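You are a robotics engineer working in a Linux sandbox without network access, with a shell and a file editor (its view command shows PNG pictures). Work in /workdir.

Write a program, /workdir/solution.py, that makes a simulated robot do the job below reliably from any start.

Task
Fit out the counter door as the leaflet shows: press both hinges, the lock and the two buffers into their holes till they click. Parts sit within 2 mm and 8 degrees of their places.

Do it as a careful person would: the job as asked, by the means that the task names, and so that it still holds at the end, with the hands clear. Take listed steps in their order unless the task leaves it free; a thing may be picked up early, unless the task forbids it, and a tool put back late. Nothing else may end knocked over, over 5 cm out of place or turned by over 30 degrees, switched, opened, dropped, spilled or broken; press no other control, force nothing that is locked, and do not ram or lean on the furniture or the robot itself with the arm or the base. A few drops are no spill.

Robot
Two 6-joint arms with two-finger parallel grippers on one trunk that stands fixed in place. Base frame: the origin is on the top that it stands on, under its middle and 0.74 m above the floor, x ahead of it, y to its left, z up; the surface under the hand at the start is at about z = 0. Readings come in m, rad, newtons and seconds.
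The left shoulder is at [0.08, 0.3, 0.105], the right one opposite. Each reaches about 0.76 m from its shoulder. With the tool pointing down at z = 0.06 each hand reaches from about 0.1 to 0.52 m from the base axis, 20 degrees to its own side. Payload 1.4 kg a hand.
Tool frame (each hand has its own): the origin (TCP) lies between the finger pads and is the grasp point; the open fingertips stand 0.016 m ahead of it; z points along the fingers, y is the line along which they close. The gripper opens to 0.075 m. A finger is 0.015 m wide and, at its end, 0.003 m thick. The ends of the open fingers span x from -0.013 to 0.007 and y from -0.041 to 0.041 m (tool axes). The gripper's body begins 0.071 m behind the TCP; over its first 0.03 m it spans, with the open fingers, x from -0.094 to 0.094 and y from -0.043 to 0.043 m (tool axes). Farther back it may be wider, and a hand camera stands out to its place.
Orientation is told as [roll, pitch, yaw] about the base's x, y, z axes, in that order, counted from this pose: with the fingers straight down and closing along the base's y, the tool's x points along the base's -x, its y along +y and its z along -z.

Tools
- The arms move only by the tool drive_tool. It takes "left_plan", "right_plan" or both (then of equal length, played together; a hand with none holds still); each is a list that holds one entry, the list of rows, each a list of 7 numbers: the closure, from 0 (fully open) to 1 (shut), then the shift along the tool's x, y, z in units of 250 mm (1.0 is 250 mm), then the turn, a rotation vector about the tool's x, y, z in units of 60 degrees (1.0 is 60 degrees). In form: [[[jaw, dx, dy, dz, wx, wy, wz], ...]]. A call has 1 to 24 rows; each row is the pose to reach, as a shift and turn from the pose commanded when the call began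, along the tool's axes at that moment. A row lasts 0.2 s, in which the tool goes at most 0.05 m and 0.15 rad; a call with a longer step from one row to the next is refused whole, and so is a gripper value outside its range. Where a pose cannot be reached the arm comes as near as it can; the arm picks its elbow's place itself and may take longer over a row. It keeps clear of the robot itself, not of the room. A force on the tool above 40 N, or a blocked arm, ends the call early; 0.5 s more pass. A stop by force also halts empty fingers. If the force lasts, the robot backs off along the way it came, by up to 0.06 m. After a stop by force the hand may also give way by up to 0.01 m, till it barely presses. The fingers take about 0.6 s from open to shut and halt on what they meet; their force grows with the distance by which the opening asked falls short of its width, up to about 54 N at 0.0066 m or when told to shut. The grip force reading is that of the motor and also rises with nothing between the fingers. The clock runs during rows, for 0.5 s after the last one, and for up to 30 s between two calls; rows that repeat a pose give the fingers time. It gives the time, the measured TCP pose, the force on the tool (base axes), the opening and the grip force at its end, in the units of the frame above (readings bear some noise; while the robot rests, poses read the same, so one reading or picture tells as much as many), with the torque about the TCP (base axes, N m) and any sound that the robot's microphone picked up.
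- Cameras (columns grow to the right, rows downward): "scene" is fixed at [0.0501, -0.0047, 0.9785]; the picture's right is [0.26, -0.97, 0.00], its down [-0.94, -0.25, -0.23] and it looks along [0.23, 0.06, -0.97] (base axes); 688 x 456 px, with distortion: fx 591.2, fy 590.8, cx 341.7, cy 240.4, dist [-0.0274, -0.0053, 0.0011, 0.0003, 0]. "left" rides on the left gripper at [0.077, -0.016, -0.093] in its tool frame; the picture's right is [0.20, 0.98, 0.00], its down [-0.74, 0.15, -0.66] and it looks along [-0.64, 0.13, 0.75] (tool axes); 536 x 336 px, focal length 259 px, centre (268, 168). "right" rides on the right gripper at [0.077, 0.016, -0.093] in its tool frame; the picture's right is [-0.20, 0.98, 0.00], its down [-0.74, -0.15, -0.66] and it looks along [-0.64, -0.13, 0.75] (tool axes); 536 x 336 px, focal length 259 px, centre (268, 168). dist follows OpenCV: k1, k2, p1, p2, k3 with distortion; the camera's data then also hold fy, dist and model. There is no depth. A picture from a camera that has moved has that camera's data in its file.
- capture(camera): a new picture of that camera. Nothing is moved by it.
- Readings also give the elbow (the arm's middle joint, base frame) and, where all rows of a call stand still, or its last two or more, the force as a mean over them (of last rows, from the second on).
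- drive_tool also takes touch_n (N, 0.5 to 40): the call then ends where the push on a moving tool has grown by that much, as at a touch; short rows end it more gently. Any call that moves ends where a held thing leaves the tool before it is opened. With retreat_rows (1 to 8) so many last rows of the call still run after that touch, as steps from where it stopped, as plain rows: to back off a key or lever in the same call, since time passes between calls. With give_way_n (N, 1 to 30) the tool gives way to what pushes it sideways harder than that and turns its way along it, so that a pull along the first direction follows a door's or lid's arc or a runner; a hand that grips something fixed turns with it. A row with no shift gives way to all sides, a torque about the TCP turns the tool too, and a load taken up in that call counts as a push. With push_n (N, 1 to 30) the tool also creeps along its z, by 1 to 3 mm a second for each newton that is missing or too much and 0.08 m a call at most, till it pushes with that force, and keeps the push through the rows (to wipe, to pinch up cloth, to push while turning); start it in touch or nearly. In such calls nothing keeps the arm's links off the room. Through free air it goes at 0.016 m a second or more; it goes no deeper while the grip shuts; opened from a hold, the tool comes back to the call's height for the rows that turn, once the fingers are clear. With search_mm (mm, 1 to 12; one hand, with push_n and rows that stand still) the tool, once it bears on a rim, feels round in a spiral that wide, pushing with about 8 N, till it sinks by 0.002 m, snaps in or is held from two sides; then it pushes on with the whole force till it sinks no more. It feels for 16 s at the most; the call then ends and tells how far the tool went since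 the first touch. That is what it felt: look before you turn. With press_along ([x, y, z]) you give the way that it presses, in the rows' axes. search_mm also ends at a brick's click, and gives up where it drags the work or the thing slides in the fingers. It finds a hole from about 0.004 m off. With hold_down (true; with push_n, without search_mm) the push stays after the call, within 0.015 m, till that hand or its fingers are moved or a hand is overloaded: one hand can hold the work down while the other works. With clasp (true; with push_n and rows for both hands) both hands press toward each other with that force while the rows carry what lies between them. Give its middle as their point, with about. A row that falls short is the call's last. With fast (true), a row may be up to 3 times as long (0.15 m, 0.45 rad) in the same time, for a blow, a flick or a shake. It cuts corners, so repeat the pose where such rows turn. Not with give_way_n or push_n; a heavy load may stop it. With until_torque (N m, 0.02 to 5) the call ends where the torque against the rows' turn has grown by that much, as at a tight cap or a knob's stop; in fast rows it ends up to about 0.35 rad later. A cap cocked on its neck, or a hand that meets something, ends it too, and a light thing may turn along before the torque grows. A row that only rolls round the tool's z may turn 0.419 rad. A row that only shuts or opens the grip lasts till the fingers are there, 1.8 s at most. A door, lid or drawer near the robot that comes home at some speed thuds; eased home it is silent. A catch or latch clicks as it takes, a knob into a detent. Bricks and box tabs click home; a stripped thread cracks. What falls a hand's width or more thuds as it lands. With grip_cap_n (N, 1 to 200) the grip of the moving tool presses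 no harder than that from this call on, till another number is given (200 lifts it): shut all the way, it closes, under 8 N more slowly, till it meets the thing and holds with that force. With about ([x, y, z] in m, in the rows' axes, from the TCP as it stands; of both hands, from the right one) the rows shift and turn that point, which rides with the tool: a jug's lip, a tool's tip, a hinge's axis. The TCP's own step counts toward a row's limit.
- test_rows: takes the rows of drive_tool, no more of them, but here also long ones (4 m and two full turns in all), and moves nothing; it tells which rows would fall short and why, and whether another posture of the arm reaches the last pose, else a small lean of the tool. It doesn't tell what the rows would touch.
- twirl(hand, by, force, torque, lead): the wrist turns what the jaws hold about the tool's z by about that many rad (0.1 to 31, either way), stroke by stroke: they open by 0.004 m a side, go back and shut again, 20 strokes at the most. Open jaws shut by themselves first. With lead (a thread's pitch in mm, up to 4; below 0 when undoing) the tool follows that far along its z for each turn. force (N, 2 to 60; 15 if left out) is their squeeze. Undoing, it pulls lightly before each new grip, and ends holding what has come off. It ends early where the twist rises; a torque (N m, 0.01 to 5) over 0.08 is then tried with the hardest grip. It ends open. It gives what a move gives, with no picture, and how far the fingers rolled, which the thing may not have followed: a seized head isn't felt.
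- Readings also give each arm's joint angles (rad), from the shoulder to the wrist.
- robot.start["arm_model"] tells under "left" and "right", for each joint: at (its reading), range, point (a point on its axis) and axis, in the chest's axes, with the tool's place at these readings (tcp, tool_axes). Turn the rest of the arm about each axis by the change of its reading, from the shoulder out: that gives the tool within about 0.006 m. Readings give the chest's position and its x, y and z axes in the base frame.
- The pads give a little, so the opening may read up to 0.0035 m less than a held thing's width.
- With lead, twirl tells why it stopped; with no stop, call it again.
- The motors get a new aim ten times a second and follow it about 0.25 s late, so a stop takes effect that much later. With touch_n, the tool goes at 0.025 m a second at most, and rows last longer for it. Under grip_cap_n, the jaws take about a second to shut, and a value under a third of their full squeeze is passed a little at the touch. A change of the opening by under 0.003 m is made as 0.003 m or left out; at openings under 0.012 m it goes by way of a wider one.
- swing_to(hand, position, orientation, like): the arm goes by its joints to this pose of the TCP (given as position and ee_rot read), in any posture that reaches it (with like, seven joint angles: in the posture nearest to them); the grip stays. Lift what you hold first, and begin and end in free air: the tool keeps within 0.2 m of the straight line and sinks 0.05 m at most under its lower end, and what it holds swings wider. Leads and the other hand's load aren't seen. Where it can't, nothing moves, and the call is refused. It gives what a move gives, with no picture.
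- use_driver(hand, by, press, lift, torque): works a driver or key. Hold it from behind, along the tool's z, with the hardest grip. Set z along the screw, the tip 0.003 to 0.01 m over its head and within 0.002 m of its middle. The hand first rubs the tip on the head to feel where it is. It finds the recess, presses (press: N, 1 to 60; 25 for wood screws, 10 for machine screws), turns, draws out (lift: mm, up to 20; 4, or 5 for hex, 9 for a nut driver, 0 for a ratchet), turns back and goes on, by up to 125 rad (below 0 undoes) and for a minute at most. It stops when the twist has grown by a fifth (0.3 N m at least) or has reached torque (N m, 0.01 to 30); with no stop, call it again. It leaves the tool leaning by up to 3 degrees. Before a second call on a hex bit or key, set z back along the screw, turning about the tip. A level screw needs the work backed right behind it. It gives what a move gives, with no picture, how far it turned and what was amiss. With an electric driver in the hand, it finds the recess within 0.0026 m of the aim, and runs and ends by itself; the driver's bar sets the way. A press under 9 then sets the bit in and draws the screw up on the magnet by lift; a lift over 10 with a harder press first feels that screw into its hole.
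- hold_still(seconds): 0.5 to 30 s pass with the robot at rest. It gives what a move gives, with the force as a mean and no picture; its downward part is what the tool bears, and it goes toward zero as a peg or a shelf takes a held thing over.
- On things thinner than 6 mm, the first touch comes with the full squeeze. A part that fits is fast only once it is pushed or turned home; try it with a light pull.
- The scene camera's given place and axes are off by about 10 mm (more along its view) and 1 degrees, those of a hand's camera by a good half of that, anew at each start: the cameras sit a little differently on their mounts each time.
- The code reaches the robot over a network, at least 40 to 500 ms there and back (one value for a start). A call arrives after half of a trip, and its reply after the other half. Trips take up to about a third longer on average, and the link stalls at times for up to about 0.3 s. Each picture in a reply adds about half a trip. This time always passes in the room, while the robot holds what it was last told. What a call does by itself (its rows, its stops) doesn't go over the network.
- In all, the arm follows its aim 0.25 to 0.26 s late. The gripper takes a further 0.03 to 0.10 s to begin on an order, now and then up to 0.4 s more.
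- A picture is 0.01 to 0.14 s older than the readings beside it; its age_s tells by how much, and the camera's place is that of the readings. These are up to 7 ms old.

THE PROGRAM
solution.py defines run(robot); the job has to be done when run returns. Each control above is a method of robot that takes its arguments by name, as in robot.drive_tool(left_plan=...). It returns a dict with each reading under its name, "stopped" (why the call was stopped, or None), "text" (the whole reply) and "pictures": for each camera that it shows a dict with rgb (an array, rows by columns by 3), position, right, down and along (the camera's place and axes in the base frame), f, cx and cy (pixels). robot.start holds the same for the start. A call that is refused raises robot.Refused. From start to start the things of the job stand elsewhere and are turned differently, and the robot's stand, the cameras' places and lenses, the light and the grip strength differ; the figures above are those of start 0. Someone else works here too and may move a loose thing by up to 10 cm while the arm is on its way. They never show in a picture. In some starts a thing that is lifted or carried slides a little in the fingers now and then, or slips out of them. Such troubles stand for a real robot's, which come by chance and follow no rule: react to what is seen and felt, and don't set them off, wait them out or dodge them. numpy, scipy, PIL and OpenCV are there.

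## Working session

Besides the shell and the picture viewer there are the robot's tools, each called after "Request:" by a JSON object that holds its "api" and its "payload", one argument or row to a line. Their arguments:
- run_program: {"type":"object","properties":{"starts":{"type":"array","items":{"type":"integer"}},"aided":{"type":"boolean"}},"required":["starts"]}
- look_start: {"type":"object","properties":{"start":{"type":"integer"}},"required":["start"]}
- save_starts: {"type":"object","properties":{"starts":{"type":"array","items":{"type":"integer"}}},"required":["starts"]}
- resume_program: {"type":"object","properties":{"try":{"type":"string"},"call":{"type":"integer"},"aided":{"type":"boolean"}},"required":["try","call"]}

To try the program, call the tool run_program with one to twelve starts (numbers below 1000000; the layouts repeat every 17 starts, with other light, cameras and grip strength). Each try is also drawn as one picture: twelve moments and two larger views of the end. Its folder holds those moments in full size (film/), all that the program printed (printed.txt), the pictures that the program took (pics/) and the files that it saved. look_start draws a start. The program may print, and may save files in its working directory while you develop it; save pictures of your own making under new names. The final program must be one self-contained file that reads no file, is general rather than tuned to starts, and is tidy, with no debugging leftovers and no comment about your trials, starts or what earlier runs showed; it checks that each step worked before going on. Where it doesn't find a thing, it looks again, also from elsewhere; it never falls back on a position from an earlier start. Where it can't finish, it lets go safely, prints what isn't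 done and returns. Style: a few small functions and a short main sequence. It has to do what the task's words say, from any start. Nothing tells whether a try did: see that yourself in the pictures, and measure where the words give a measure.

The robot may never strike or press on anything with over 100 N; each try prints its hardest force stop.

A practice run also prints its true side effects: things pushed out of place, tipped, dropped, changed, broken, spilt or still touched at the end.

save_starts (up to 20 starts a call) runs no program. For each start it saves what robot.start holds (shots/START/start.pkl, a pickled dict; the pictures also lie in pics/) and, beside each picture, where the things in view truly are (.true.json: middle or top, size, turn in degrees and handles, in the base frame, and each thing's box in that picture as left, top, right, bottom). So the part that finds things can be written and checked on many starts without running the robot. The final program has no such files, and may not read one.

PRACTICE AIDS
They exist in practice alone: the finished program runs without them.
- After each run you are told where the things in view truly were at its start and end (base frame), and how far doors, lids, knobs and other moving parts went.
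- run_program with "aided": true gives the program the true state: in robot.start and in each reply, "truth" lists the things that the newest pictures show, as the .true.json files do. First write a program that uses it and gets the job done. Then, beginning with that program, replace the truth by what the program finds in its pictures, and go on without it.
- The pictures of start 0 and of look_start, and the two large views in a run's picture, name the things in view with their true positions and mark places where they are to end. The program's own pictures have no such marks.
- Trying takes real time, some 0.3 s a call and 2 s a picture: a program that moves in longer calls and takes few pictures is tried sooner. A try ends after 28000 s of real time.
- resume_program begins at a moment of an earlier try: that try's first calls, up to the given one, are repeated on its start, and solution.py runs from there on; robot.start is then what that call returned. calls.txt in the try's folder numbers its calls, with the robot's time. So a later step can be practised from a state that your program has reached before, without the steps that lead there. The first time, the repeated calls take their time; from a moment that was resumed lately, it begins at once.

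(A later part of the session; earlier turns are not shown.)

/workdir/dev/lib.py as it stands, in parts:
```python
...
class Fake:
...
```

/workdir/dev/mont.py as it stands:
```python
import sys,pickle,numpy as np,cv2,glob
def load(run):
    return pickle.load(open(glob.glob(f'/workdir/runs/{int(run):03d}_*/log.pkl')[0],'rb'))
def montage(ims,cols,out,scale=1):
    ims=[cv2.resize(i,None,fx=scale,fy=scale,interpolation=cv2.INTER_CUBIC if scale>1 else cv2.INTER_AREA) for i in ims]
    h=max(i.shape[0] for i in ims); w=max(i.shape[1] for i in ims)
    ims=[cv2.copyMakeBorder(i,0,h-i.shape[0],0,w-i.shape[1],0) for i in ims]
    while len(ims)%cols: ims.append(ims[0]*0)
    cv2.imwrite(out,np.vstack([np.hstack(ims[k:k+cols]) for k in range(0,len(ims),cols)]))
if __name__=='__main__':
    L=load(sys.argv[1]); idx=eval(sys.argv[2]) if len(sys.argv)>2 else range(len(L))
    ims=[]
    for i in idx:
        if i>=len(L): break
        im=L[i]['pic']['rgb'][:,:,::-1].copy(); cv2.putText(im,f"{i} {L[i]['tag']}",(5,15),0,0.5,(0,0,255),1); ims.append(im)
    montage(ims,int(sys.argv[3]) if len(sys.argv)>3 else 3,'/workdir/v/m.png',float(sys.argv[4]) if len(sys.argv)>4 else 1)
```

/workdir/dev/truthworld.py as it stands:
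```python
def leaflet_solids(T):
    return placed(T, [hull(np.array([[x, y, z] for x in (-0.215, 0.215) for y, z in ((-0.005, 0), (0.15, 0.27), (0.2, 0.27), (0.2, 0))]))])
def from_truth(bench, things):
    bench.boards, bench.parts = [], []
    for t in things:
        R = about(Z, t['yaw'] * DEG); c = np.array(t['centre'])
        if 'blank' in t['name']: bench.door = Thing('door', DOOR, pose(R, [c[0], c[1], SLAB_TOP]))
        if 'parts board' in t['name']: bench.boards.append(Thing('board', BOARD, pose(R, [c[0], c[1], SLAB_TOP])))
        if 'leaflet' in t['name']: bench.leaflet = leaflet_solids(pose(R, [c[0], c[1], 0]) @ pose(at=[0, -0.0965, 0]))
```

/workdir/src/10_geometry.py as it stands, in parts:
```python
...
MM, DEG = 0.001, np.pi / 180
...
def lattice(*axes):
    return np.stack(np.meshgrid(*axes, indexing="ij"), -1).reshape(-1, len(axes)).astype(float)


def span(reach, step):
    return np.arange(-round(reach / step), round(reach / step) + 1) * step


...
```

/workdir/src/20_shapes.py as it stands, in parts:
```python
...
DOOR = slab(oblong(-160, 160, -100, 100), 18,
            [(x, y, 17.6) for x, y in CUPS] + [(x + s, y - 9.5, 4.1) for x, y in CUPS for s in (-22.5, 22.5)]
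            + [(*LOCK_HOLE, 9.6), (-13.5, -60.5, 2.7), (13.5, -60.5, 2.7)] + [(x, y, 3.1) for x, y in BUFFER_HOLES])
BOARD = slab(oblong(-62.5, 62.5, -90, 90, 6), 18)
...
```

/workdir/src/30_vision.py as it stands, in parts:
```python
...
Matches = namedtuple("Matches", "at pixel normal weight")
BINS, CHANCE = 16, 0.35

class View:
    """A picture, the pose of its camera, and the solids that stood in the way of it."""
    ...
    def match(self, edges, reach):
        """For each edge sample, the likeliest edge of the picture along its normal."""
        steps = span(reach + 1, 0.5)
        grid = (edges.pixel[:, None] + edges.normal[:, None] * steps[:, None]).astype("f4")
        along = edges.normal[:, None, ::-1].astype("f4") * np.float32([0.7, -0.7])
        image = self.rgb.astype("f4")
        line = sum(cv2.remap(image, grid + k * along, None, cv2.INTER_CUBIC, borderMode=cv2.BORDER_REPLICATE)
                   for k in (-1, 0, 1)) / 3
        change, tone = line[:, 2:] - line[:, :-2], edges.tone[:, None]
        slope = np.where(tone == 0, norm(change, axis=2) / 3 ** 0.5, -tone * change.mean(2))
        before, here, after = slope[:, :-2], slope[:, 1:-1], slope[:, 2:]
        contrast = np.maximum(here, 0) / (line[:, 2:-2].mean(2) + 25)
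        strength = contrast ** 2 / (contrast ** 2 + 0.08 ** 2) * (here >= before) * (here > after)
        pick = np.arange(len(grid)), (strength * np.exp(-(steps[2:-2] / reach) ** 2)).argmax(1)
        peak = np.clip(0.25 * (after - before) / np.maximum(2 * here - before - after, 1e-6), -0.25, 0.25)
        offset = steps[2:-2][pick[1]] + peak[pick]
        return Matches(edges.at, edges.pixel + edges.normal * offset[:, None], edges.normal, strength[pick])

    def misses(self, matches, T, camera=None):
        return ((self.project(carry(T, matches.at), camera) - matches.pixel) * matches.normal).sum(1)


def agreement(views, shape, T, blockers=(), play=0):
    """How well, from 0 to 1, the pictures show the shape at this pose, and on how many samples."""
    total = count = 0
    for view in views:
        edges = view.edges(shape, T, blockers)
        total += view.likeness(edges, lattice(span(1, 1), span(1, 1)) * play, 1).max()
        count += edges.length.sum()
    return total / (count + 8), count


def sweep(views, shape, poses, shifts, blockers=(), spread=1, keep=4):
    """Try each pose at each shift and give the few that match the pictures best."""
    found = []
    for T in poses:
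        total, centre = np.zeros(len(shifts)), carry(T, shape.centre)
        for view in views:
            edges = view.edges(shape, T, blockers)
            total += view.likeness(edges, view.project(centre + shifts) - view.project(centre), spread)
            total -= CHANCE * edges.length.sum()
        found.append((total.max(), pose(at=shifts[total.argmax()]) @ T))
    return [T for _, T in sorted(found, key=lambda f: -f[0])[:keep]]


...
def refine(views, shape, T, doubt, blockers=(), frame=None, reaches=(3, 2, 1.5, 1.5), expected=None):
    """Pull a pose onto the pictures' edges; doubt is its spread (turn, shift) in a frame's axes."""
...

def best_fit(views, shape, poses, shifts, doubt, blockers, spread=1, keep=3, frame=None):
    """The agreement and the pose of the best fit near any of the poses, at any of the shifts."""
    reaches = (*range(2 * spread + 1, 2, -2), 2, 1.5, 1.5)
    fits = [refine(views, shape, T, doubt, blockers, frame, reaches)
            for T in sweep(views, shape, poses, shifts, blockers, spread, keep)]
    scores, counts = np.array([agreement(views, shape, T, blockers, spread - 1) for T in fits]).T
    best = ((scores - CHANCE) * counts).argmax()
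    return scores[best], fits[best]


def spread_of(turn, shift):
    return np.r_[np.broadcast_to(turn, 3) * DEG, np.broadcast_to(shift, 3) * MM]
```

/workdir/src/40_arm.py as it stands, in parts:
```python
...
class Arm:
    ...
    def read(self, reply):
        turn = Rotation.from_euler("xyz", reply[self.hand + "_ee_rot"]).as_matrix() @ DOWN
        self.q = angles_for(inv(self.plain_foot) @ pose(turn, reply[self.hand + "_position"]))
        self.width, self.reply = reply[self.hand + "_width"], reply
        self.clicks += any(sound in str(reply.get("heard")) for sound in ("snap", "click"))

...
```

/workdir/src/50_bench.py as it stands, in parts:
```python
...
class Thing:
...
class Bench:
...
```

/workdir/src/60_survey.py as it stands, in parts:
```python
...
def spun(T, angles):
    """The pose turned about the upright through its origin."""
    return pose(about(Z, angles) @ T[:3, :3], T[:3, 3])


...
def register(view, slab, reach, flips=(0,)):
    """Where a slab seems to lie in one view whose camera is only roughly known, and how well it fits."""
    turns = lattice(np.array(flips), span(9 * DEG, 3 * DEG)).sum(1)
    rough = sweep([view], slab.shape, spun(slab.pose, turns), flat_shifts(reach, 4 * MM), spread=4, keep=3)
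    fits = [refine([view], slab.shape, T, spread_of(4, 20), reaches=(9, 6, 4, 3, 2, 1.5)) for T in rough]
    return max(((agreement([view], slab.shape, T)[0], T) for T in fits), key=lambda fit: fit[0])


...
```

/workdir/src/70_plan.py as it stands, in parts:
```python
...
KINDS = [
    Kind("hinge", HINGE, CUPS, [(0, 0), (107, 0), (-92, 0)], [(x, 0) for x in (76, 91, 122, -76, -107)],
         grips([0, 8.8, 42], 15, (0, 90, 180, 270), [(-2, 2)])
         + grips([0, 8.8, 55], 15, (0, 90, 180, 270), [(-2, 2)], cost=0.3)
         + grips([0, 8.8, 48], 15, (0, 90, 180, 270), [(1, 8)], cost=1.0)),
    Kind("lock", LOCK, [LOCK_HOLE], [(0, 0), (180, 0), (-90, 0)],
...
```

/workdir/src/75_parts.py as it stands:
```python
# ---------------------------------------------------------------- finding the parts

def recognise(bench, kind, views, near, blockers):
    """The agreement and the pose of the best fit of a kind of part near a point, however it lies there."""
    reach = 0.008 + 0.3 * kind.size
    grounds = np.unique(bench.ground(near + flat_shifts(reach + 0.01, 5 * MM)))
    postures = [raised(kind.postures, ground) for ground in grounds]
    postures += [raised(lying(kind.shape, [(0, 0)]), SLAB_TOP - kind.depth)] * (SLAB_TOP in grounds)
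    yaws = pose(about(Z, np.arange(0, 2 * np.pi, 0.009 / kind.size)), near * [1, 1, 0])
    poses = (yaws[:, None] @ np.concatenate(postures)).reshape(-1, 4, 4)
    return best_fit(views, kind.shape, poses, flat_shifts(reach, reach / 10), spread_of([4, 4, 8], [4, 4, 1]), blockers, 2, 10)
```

View /workdir/v/m.png

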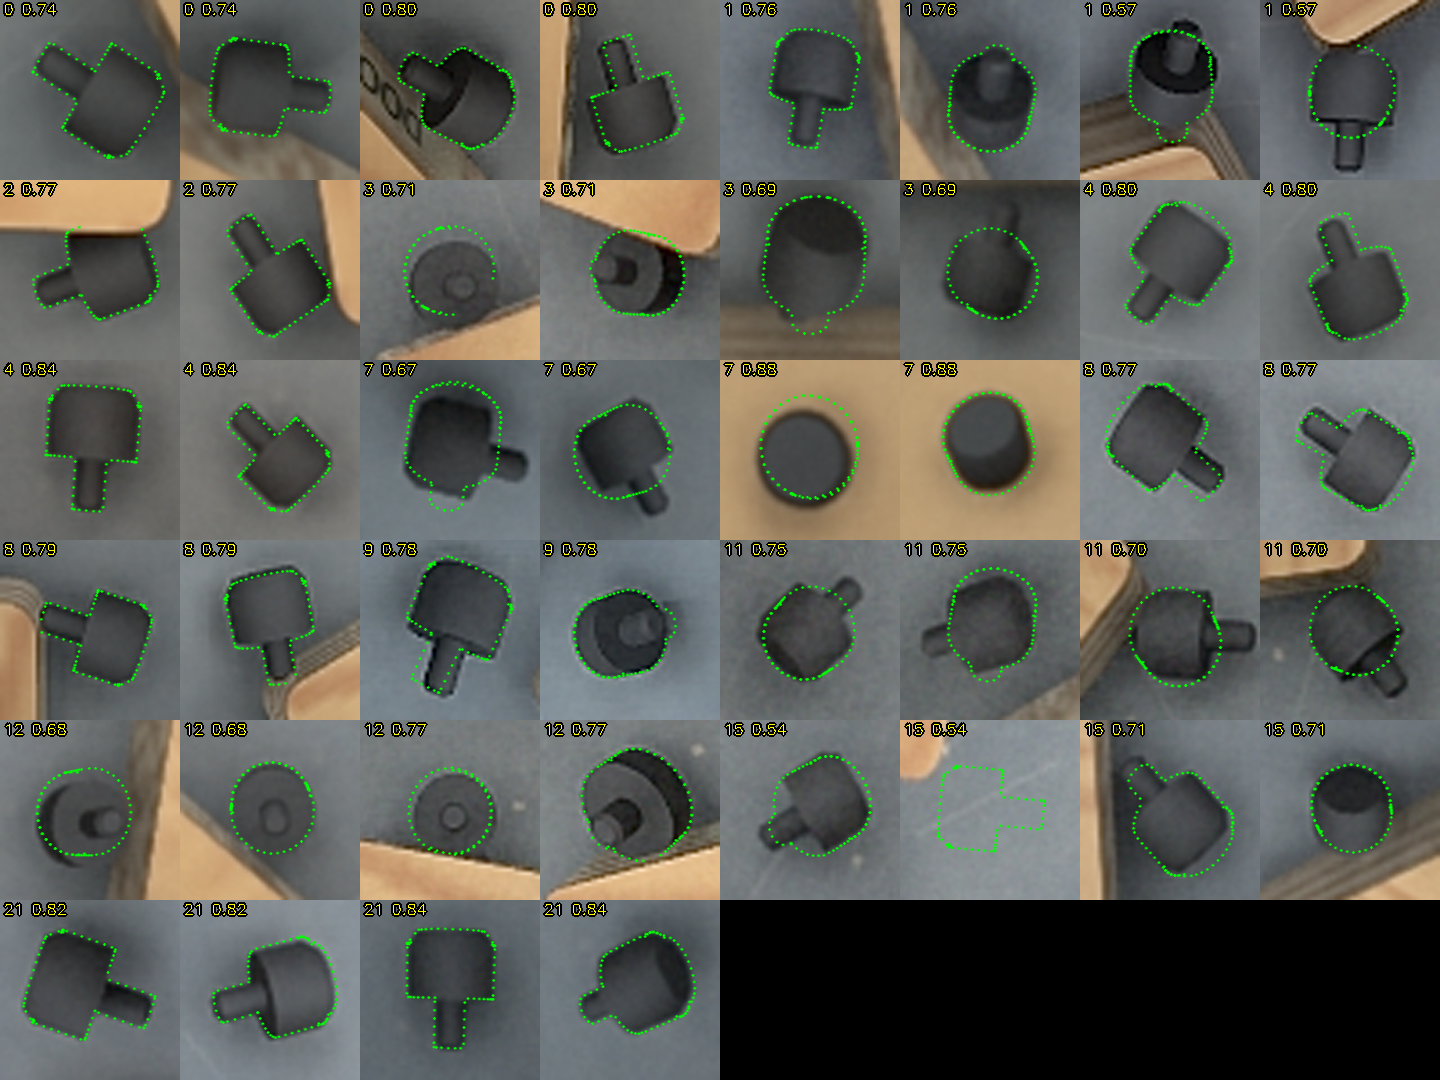

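```bash
cd /workdir; python - <<'E'
p='/workdir/src/30_vision.py'; s=open(p).read()
a=s.index('def agreement'); b=s.index('def sweep')
s=s[:a]+'''def agreement(views, shape, T, blockers=(), play=0.0):
    """How well, from 0 to 1, the pictures show the shape at this pose, give or take some pixels; and on how many samples."""
    total = count = 0
    for view in views:
        edges = view.edges(shape, T, blockers)
        if len(edges.at):
            matches = view.match(edges, 1.5 + play)
            miss = view.misses(matches, T) + lattice(span(play, 0.5), span(play, 0.5)) @ edges.normal.T
            total += (np.exp(-miss ** 2) @ (matches.weight * edges.length)).max()
            count += edges.length.sum()
    return total / (count + 8), count


'''+s[b:]
a=s.index('def best_fit'); b=s.index('def spread_of')
s=s[:a]+'''def best_fit(views, shape, families, shifts, doubt, blockers, spread=1, frame=None):
    """The agreement and the pose of the best fit near any of some families of poses, at any of the shifts."""
    reaches = (*range(2 * spread + 1, 2, -2), 2, 1.5, 1.5)
    fits = [refine(views, shape, T, doubt, blockers, frame, reaches)
            for poses in families for T in sweep(views, shape, poses, shifts, blockers, spread)]
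    scores, counts = np.array([agreement(views, shape, T, blockers, 1.5 * (len(views) > 1)) for T in fits]).T
    best = ((scores - CHANCE) * counts).argmax()
    return scores[best], fits[best]


'''+s[b:]
s=s.replace('spread=1, keep=4','spread=1, keep=3').replace('BINS, CHANCE = 16, 0.35','BINS, CHANCE = 16, 0.3')
open(p,'w').write(s)
p='/workdir/src/75_parts.py'; s=open(p).read()
s=s.replace('''    poses = (yaws[:, None] @ np.concatenate(postures)).reshape(-1, 4, 4)
''','''    families = yaws @ np.concatenate(postures)[:, None]
''').replace('kind.shape, poses,','kind.shape, families,').replace('blockers, 2, 10)','blockers, 2)').replace('0.009 / kind.size','min(0.009 / kind.size, 15 * DEG)')
open(p,'w').write(s)
E
cd dev; python t22.py 2
```

```text
0 E 0.62 [ 2. -6.] score 0.76 [ 2.16 -3.   -0.86] tilt 90/90 yaw -60/-149 [0.16 0.17 0.23] 1.9s
0 E 0.63 [-3.  3.] score 0.84 [-2.42 -0.88  0.02] tilt 91/90 yaw -158/112 [0.18 0.19 0.19] 2.0s
1 E 0.63 [2. 1.] score 0.75 [-1.36  1.88  0.16] tilt 90/90 yaw 24/-66 [0.18 0.18 0.25] 1.9s
1 E 0.62 [1. 4.] score 0.61 [0.24 2.77 0.45] tilt 90/90 yaw -169/101 [0.18 0.18 0.22] 1.9s
2 E 0.59 [-5. 10.] score 0.77 [-2.01  8.89  0.06] tilt 90/90 yaw -158/110 [0.17 0.18 0.27] 1.8s
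3 E 0.57 [11. -7.] score 0.62 [12.83 -7.78  0.21] tilt 179/180 yaw 105/12 [0.18 0.19 0.28] 1.9s
3 E 0.61 [-18. -11.] score 0.68 [-15.27 -10.48  -1.09] tilt 89/90 yaw -17/-106 [0.17 0.18 0.29] 0.9s
4 E 0.67 [-5.  3.] score 0.84 [-1.51  5.02 -0.21] tilt 89/90 yaw -105/164 [0.18 0.18 0.27] 0.9s
4 E 0.68 [4. 6.] score 0.83 [2.56 4.57 0.11] tilt 90/90 yaw 162/72 [0.17 0.19 0.2 ] 0.9s
7 E 0.65 [3. 2.] score 0.80 [1.58 1.81 0.01] tilt 90/90 yaw 92/1 [0.17 0.19 0.27] 0.9s
7 E 0.49 [14.  4.] score 0.60 [12.88  2.98  0.31] tilt 3/0 yaw -120/-90 [0.17 0.18 0.25] 1.0s
8 E 0.65 [-2.  4.] score 0.86 [1.39 0.99 0.81] tilt 91/90 yaw -132/139 [0.18 0.18 0.27] 0.9s
8 E 0.64 [-1.  4.] score 0.81 [1.05 0.69 0.12] tilt 89/90 yaw -106/-108 [0.19 0.19 0.2 ] 1.9s
9 E 0.51 [-20.  -9.] score 0.69 [-22.65  -8.77   1.55] tilt 136/125 yaw -91/57 [0.19 0.17 0.28] 1.0s
11 E 0.65 [-5.  3.] score 0.84 [-5.5  0.2 -0. ] tilt 90/90 yaw 159/68 [0.18 0.19 0.26] 1.9s
11 E 0.62 [-4.  8.] score 0.71 [0.98 3.07 0.6 ] tilt 91/90 yaw -145/125 [0.18 0.19 0.24] 1.8s
12 E 0.56 [-6.  4.] score 0.53 [-3.43  3.37  0.26] tilt 179/180 yaw -120/-19 [0.19 0.19 0.28] 1.9s
12 E 0.59 [-6.  2.] score 0.79 [-2.78  2.82  0.28] tilt 180/180 yaw -120/49 [0.19 0.2  0.25] 1.9s
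15 E 0.69 [-6. 10.] score 0.55 [-8.52  8.79  0.1 ] tilt 90/90 yaw 126/34 [0.19 0.19 0.29] 0.9s
15 E 0.61 [ 9. 12.] score 0.71 [11.62 11.12  0.49] tilt 90/90 yaw -46/-141 [0.18 0.19 0.26] 1.8s
21 E 0.66 [-5.  3.] score 0.82 [-2.62  3.94  0.84] tilt 91/90 yaw -104/164 [0.16 0.17 0.29] 0.9s
21 E 0.67 [4. 6.] score 0.80 [ 3.15  4.47 -1.29] tilt 90/90 yaw 162/72 [0.18 0.18 0.18] 0.9s
```

View /workdir/v/m.png

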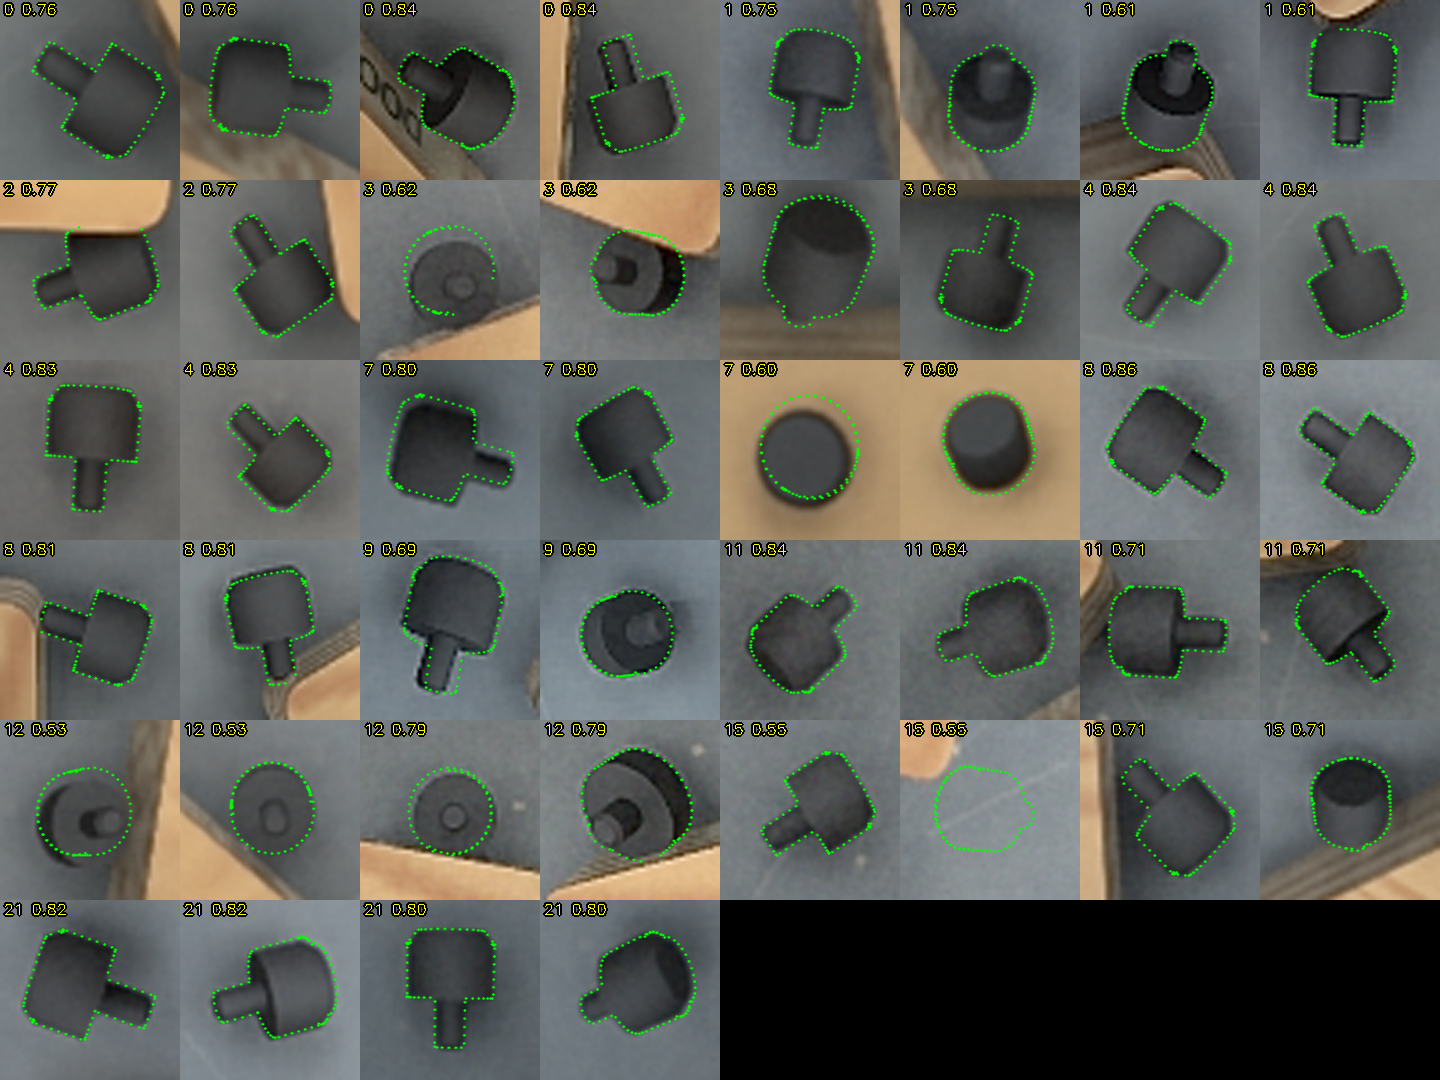

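```bash
cd /workdir/dev; sed -i 's/1.5 \* (len(views) > 1)/2.0 * (len(views) > 1)/' ../src/30_vision.py; python t22.py 0 | cut -c1-90; python t22.py 1 | cut -c1-110; cat >> lib.py <<'E'
def load_bench(run,start,name='bench.pkl'):
    d=pickle.load(open(f'/workdir/runs/{int(run):03d}_start{start}/{name}','rb')); S=pickle.load(open(f'/workdir/shots/{start%17}/start.pkl','rb'))
    r=Fake(); r.start=S; b=Bench(r); b.door=Thing('door',DOOR,d['door']); b.boards=[Thing('board',BOARD,T) for T in d['boards']]; b.leaflet=d['leaflet']
    for a,e in zip(b.arms,d['arms']): a.__dict__.update(e)
    for e in d['views']:
        v=View.__new__(View); v.__dict__.update(e,arm=b.arms[e['arm']=='right'],rgb=cv2.imdecode(e['rgb'],1)); b.views.append(v)
    b.parts=[Part([k for k in KINDS if k.name==n][0],T) for n,T in d['parts']]
    return b
E
cat > t23.py <<'E'
from lib import *
for st in (18,19):
    b=load_bench(16,st)
    print([(round(register(v,b.door,0.03)[0],2), round(register(v,Thing('d',DOOR,spun(b.door.pose,np.pi)),0.03)[0],2)) for v in b.views[6:18]].__repr__().replace('np.float64','').replace('np.float32',''))
    print(np.array([agreement([v],DOOR,b.door.pose)[0] for v in b.views]))
    print([agreement(b.views,BOARD,x.pose,play=2) for x in b.boards])
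E
python t23.py
```

```text
0 E 0.32 [ -2. -10.] score 0.75 [ 1.82 -3.3  -0.22] tilt 0/1 yaw 2/2 [0.23 0.24 0.26] 4.2s
0 E 0.31 [-4.  7.] score 0.81 [-2.73 -2.02  0.07] tilt 0/1 yaw 180/-180 [0.25 0.26 0.29] 4
1 E 0.30 [-7. -3.] score 0.64 [-0.47  1.41  0.03] tilt 0/1 yaw -45/-44 [0.25 0.28 0.3 ] 7.
1 E 0.33 [4. 5.] score 0.71 [ 1.19  1.86 -0.61] tilt 0/1 yaw 135/135 [0.22 0.25 0.28] 7.6s
2 E 0.29 [-16.  -3.] score 0.55 [-7.94  6.67  0.39] tilt 1/1 yaw -0/-1 [0.24 0.23 0.25] 4.
2 E 0.35 [-4. 13.] score 0.74 [-1.76  8.63  0.25] tilt 0/1 yaw 177/176 [0.19 0.25 0.25] 4.
3 E 0.32 [  7. -21.] score 0.76 [  9.38 -14.51  -1.04] tilt 1/1 yaw -1/2 [0.25 0.27 0.29] 
3 E 0.27 [-16.  -5.] score 0.56 [-12.5  -10.82  -0.43] tilt 0/1 yaw 177/-180 [0.26 0.26 0.
4 E 0.34 [-3.  0.] score 0.73 [-0.41  4.29  0.28] tilt 0/1 yaw 6/6 [0.22 0.25 0.27] 4.4s
4 E 0.33 [4. 9.] score 0.73 [ 3.15  4.84 -0.38] tilt 0/1 yaw 162/161 [0.22 0.25 0.26] 8.3s
7 E 0.32 [ 2. -3.] score 0.77 [3.02 2.81 0.41] tilt 1/1 yaw -10/-11 [0.24 0.28 0.28] 4.7s
7 E 0.31 [ 8. 13.] score 0.64 [11.75  6.19 -0.03] tilt 0/1 yaw -179/-180 [0.24 0.25 0.25] 
8 E 0.29 [-7. -8.] score 0.82 [ 1.25 -0.17  0.1 ] tilt 0/1 yaw 4/4 [0.27 0.29 0.3 ] 4.6s
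8 E 0.30 [-4.  9.] score 0.78 [1.2  0.91 0.15] tilt 0/1 yaw -180/-180 [0.24 0.26 0.25] 4.6
9 E 0.29 [ -9. -16.] score 0.79 [-6.08 -9.32  0.9 ] tilt 1/1 yaw 3/4 [0.26 0.28 0.28] 4.7s
9 E 0.25 [ 37. -13.] score 0.35 [-13.27   4.62 -35.91] tilt 107/1 yaw -83/-173 [0.27 0.27 
11 E 0.24 [-20.  -2.] score 0.72 [-4.38  0.13 -0.08] tilt 1/0 yaw -128/-128 [0.26 0.28 0.2
11 E 0.29 [-9.  8.] score 0.78 [-0.28  2.89  0.02] tilt 0/1 yaw -179/-180 [0.25 0.27 0.28]
12 E 0.27 [7. 5.] score 0.62 [-3.76  4.59 -0.66] tilt 108/106 yaw -168/-168 [0.3  0.34 0.3
12 E 0.25 [-2.  8.] score 0.64 [-2.57  4.02  0.01] tilt 91/91 yaw -162/-163 [0.29 0.3  0.3
15 E 0.28 [-7.  6.] score 0.74 [-8.28 12.67  0.06] tilt 1/1 yaw 33/30 [0.27 0.28 0.28] 8.1
15 E 0.21 [18. 11.] score 0.55 [ 9.34 15.17 -0.22] tilt 90/91 yaw -126/-127 [0.31 0.32 0.5
21 E 0.30 [-7. -4.] score 0.69 [-1.07  2.47 -0.03] tilt 1/1 yaw 6/6 [0.22 0.26 0.26] 4.5s
21 E 0.34 [ 4. 13.] score 0.72 [3.05 5.77 0.25] tilt 0/1 yaw 162/161 [0.28 0.28 0.29] 4.6s
0 E 0.68 [-4.  0.] score 0.68 [-2.2  -1.73  0.39] tilt 1/0 yaw -0/0 [0.18 0.19 0.19] 4.1s
1 E 0.60 [-8.  5.] score 0.29 [-0.32  2.56 -0.84] tilt 1/4 yaw 77/76 [0.17 0.18 0.27] 7.7s
2 E 0.60 [ 3. -6.] score 0.61 [-1.31  7.44 -1.09] tilt 4/5 yaw 167/166 [0.18 0.19 0.29] 7.7s
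3 E 0.64 [-12.  -4.] score 0.59 [-10.23  -8.38  -0.83] tilt 0/0 yaw -2/0 [0.18 0.19 0.26] 7.5s
4 E 0.66 [4. 8.] score 0.60 [1.73 5.26 0.85] tilt 1/0 yaw -18/-19 [0.19 0.19 0.19] 7.3s
7 E 0.66 [12.  6.] score 0.50 [11.86  3.8  -0.27] tilt 1/0 yaw 0/0 [0.17 0.18 0.18] 4.0s
8 E 0.63 [0. 2.] score 0.74 [0.98 0.17 0.52] tilt 1/0 yaw -1/0 [0.18 0.19 0.23] 4.0s
9 E 0.60 [-20.  -5.] score 0.60 [-19.95  -5.44   0.78] tilt 1/0 yaw 4/7 [0.17 0.19 0.18] 7.6s
11 E 0.69 [-1.  5.] score 0.67 [-0.39  1.55  0.54] tilt 1/0 yaw 1/0 [0.18 0.19 0.19] 4.0s
12 E 0.66 [-2.  4.] score 0.71 [-2.8   3.11  0.64] tilt 0/0 yaw -51/-51 [0.18 0.19 0.25] 7.7s
21 E 0.61 [0. 8.] score 0.55 [3.63 5.85 0.13] tilt 1/0 yaw -19/-19 [0.16 0.18 0.18] 3.9s
[((0.82), (0.5)), ((0.81), (0.53)), ((0.84), (0.52)), ((0.84), (0.52)), ((0.85), (0.47)), ((0.84), (0.48)), ((0.89), (0.45)), ((0.9), (0.49)), ((0.89), (0.47)), ((0.89), (0.5)), ((0.88), (0.53)), ((0.88), (0.43))]
[0.82 0.85 0.86 0.78 0.76 0.86 0.75 0.74 0.78 0.74 0.74 0.77 0.82 0.82 0.59 0.42 0.85 0.86 0.8  0.83 0.62 0.8  0.82 0.81 0.39 0.  ]
[(np.float64(0.8671374478673778), np.float32(1061.7026)), (np.float64(0.8031691817822018), np.float32(1164.7748))]
[((0.69), (0.43)), ((0.73), (0.5)), ((0.68), (0.44)), ((0.73), (0.43)), ((0.74), (0.44)), ((0.74), (0.5)), ((0.72), (0.45)), ((0.74), (0.41)), ((0.72), (0.59)), ((0.71), (0.54)), ((0.78), (0.39)), ((0.77), (0.5))]
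[0.34 0.72 0.75 0.71 0.72 0.71 0.67 0.72 0.63 0.67 0.59 0.66 0.56 0.7  0.42 0.69 0.76 0.74 0.62 0.7  0.67 0.72 0.71 0.69 0.54 0.7 ]
[(np.float64(0.7812480541353002), np.float32(1328.4064)), (np.float64(0.7621529373622866), np.float32(1085.5669))]
```

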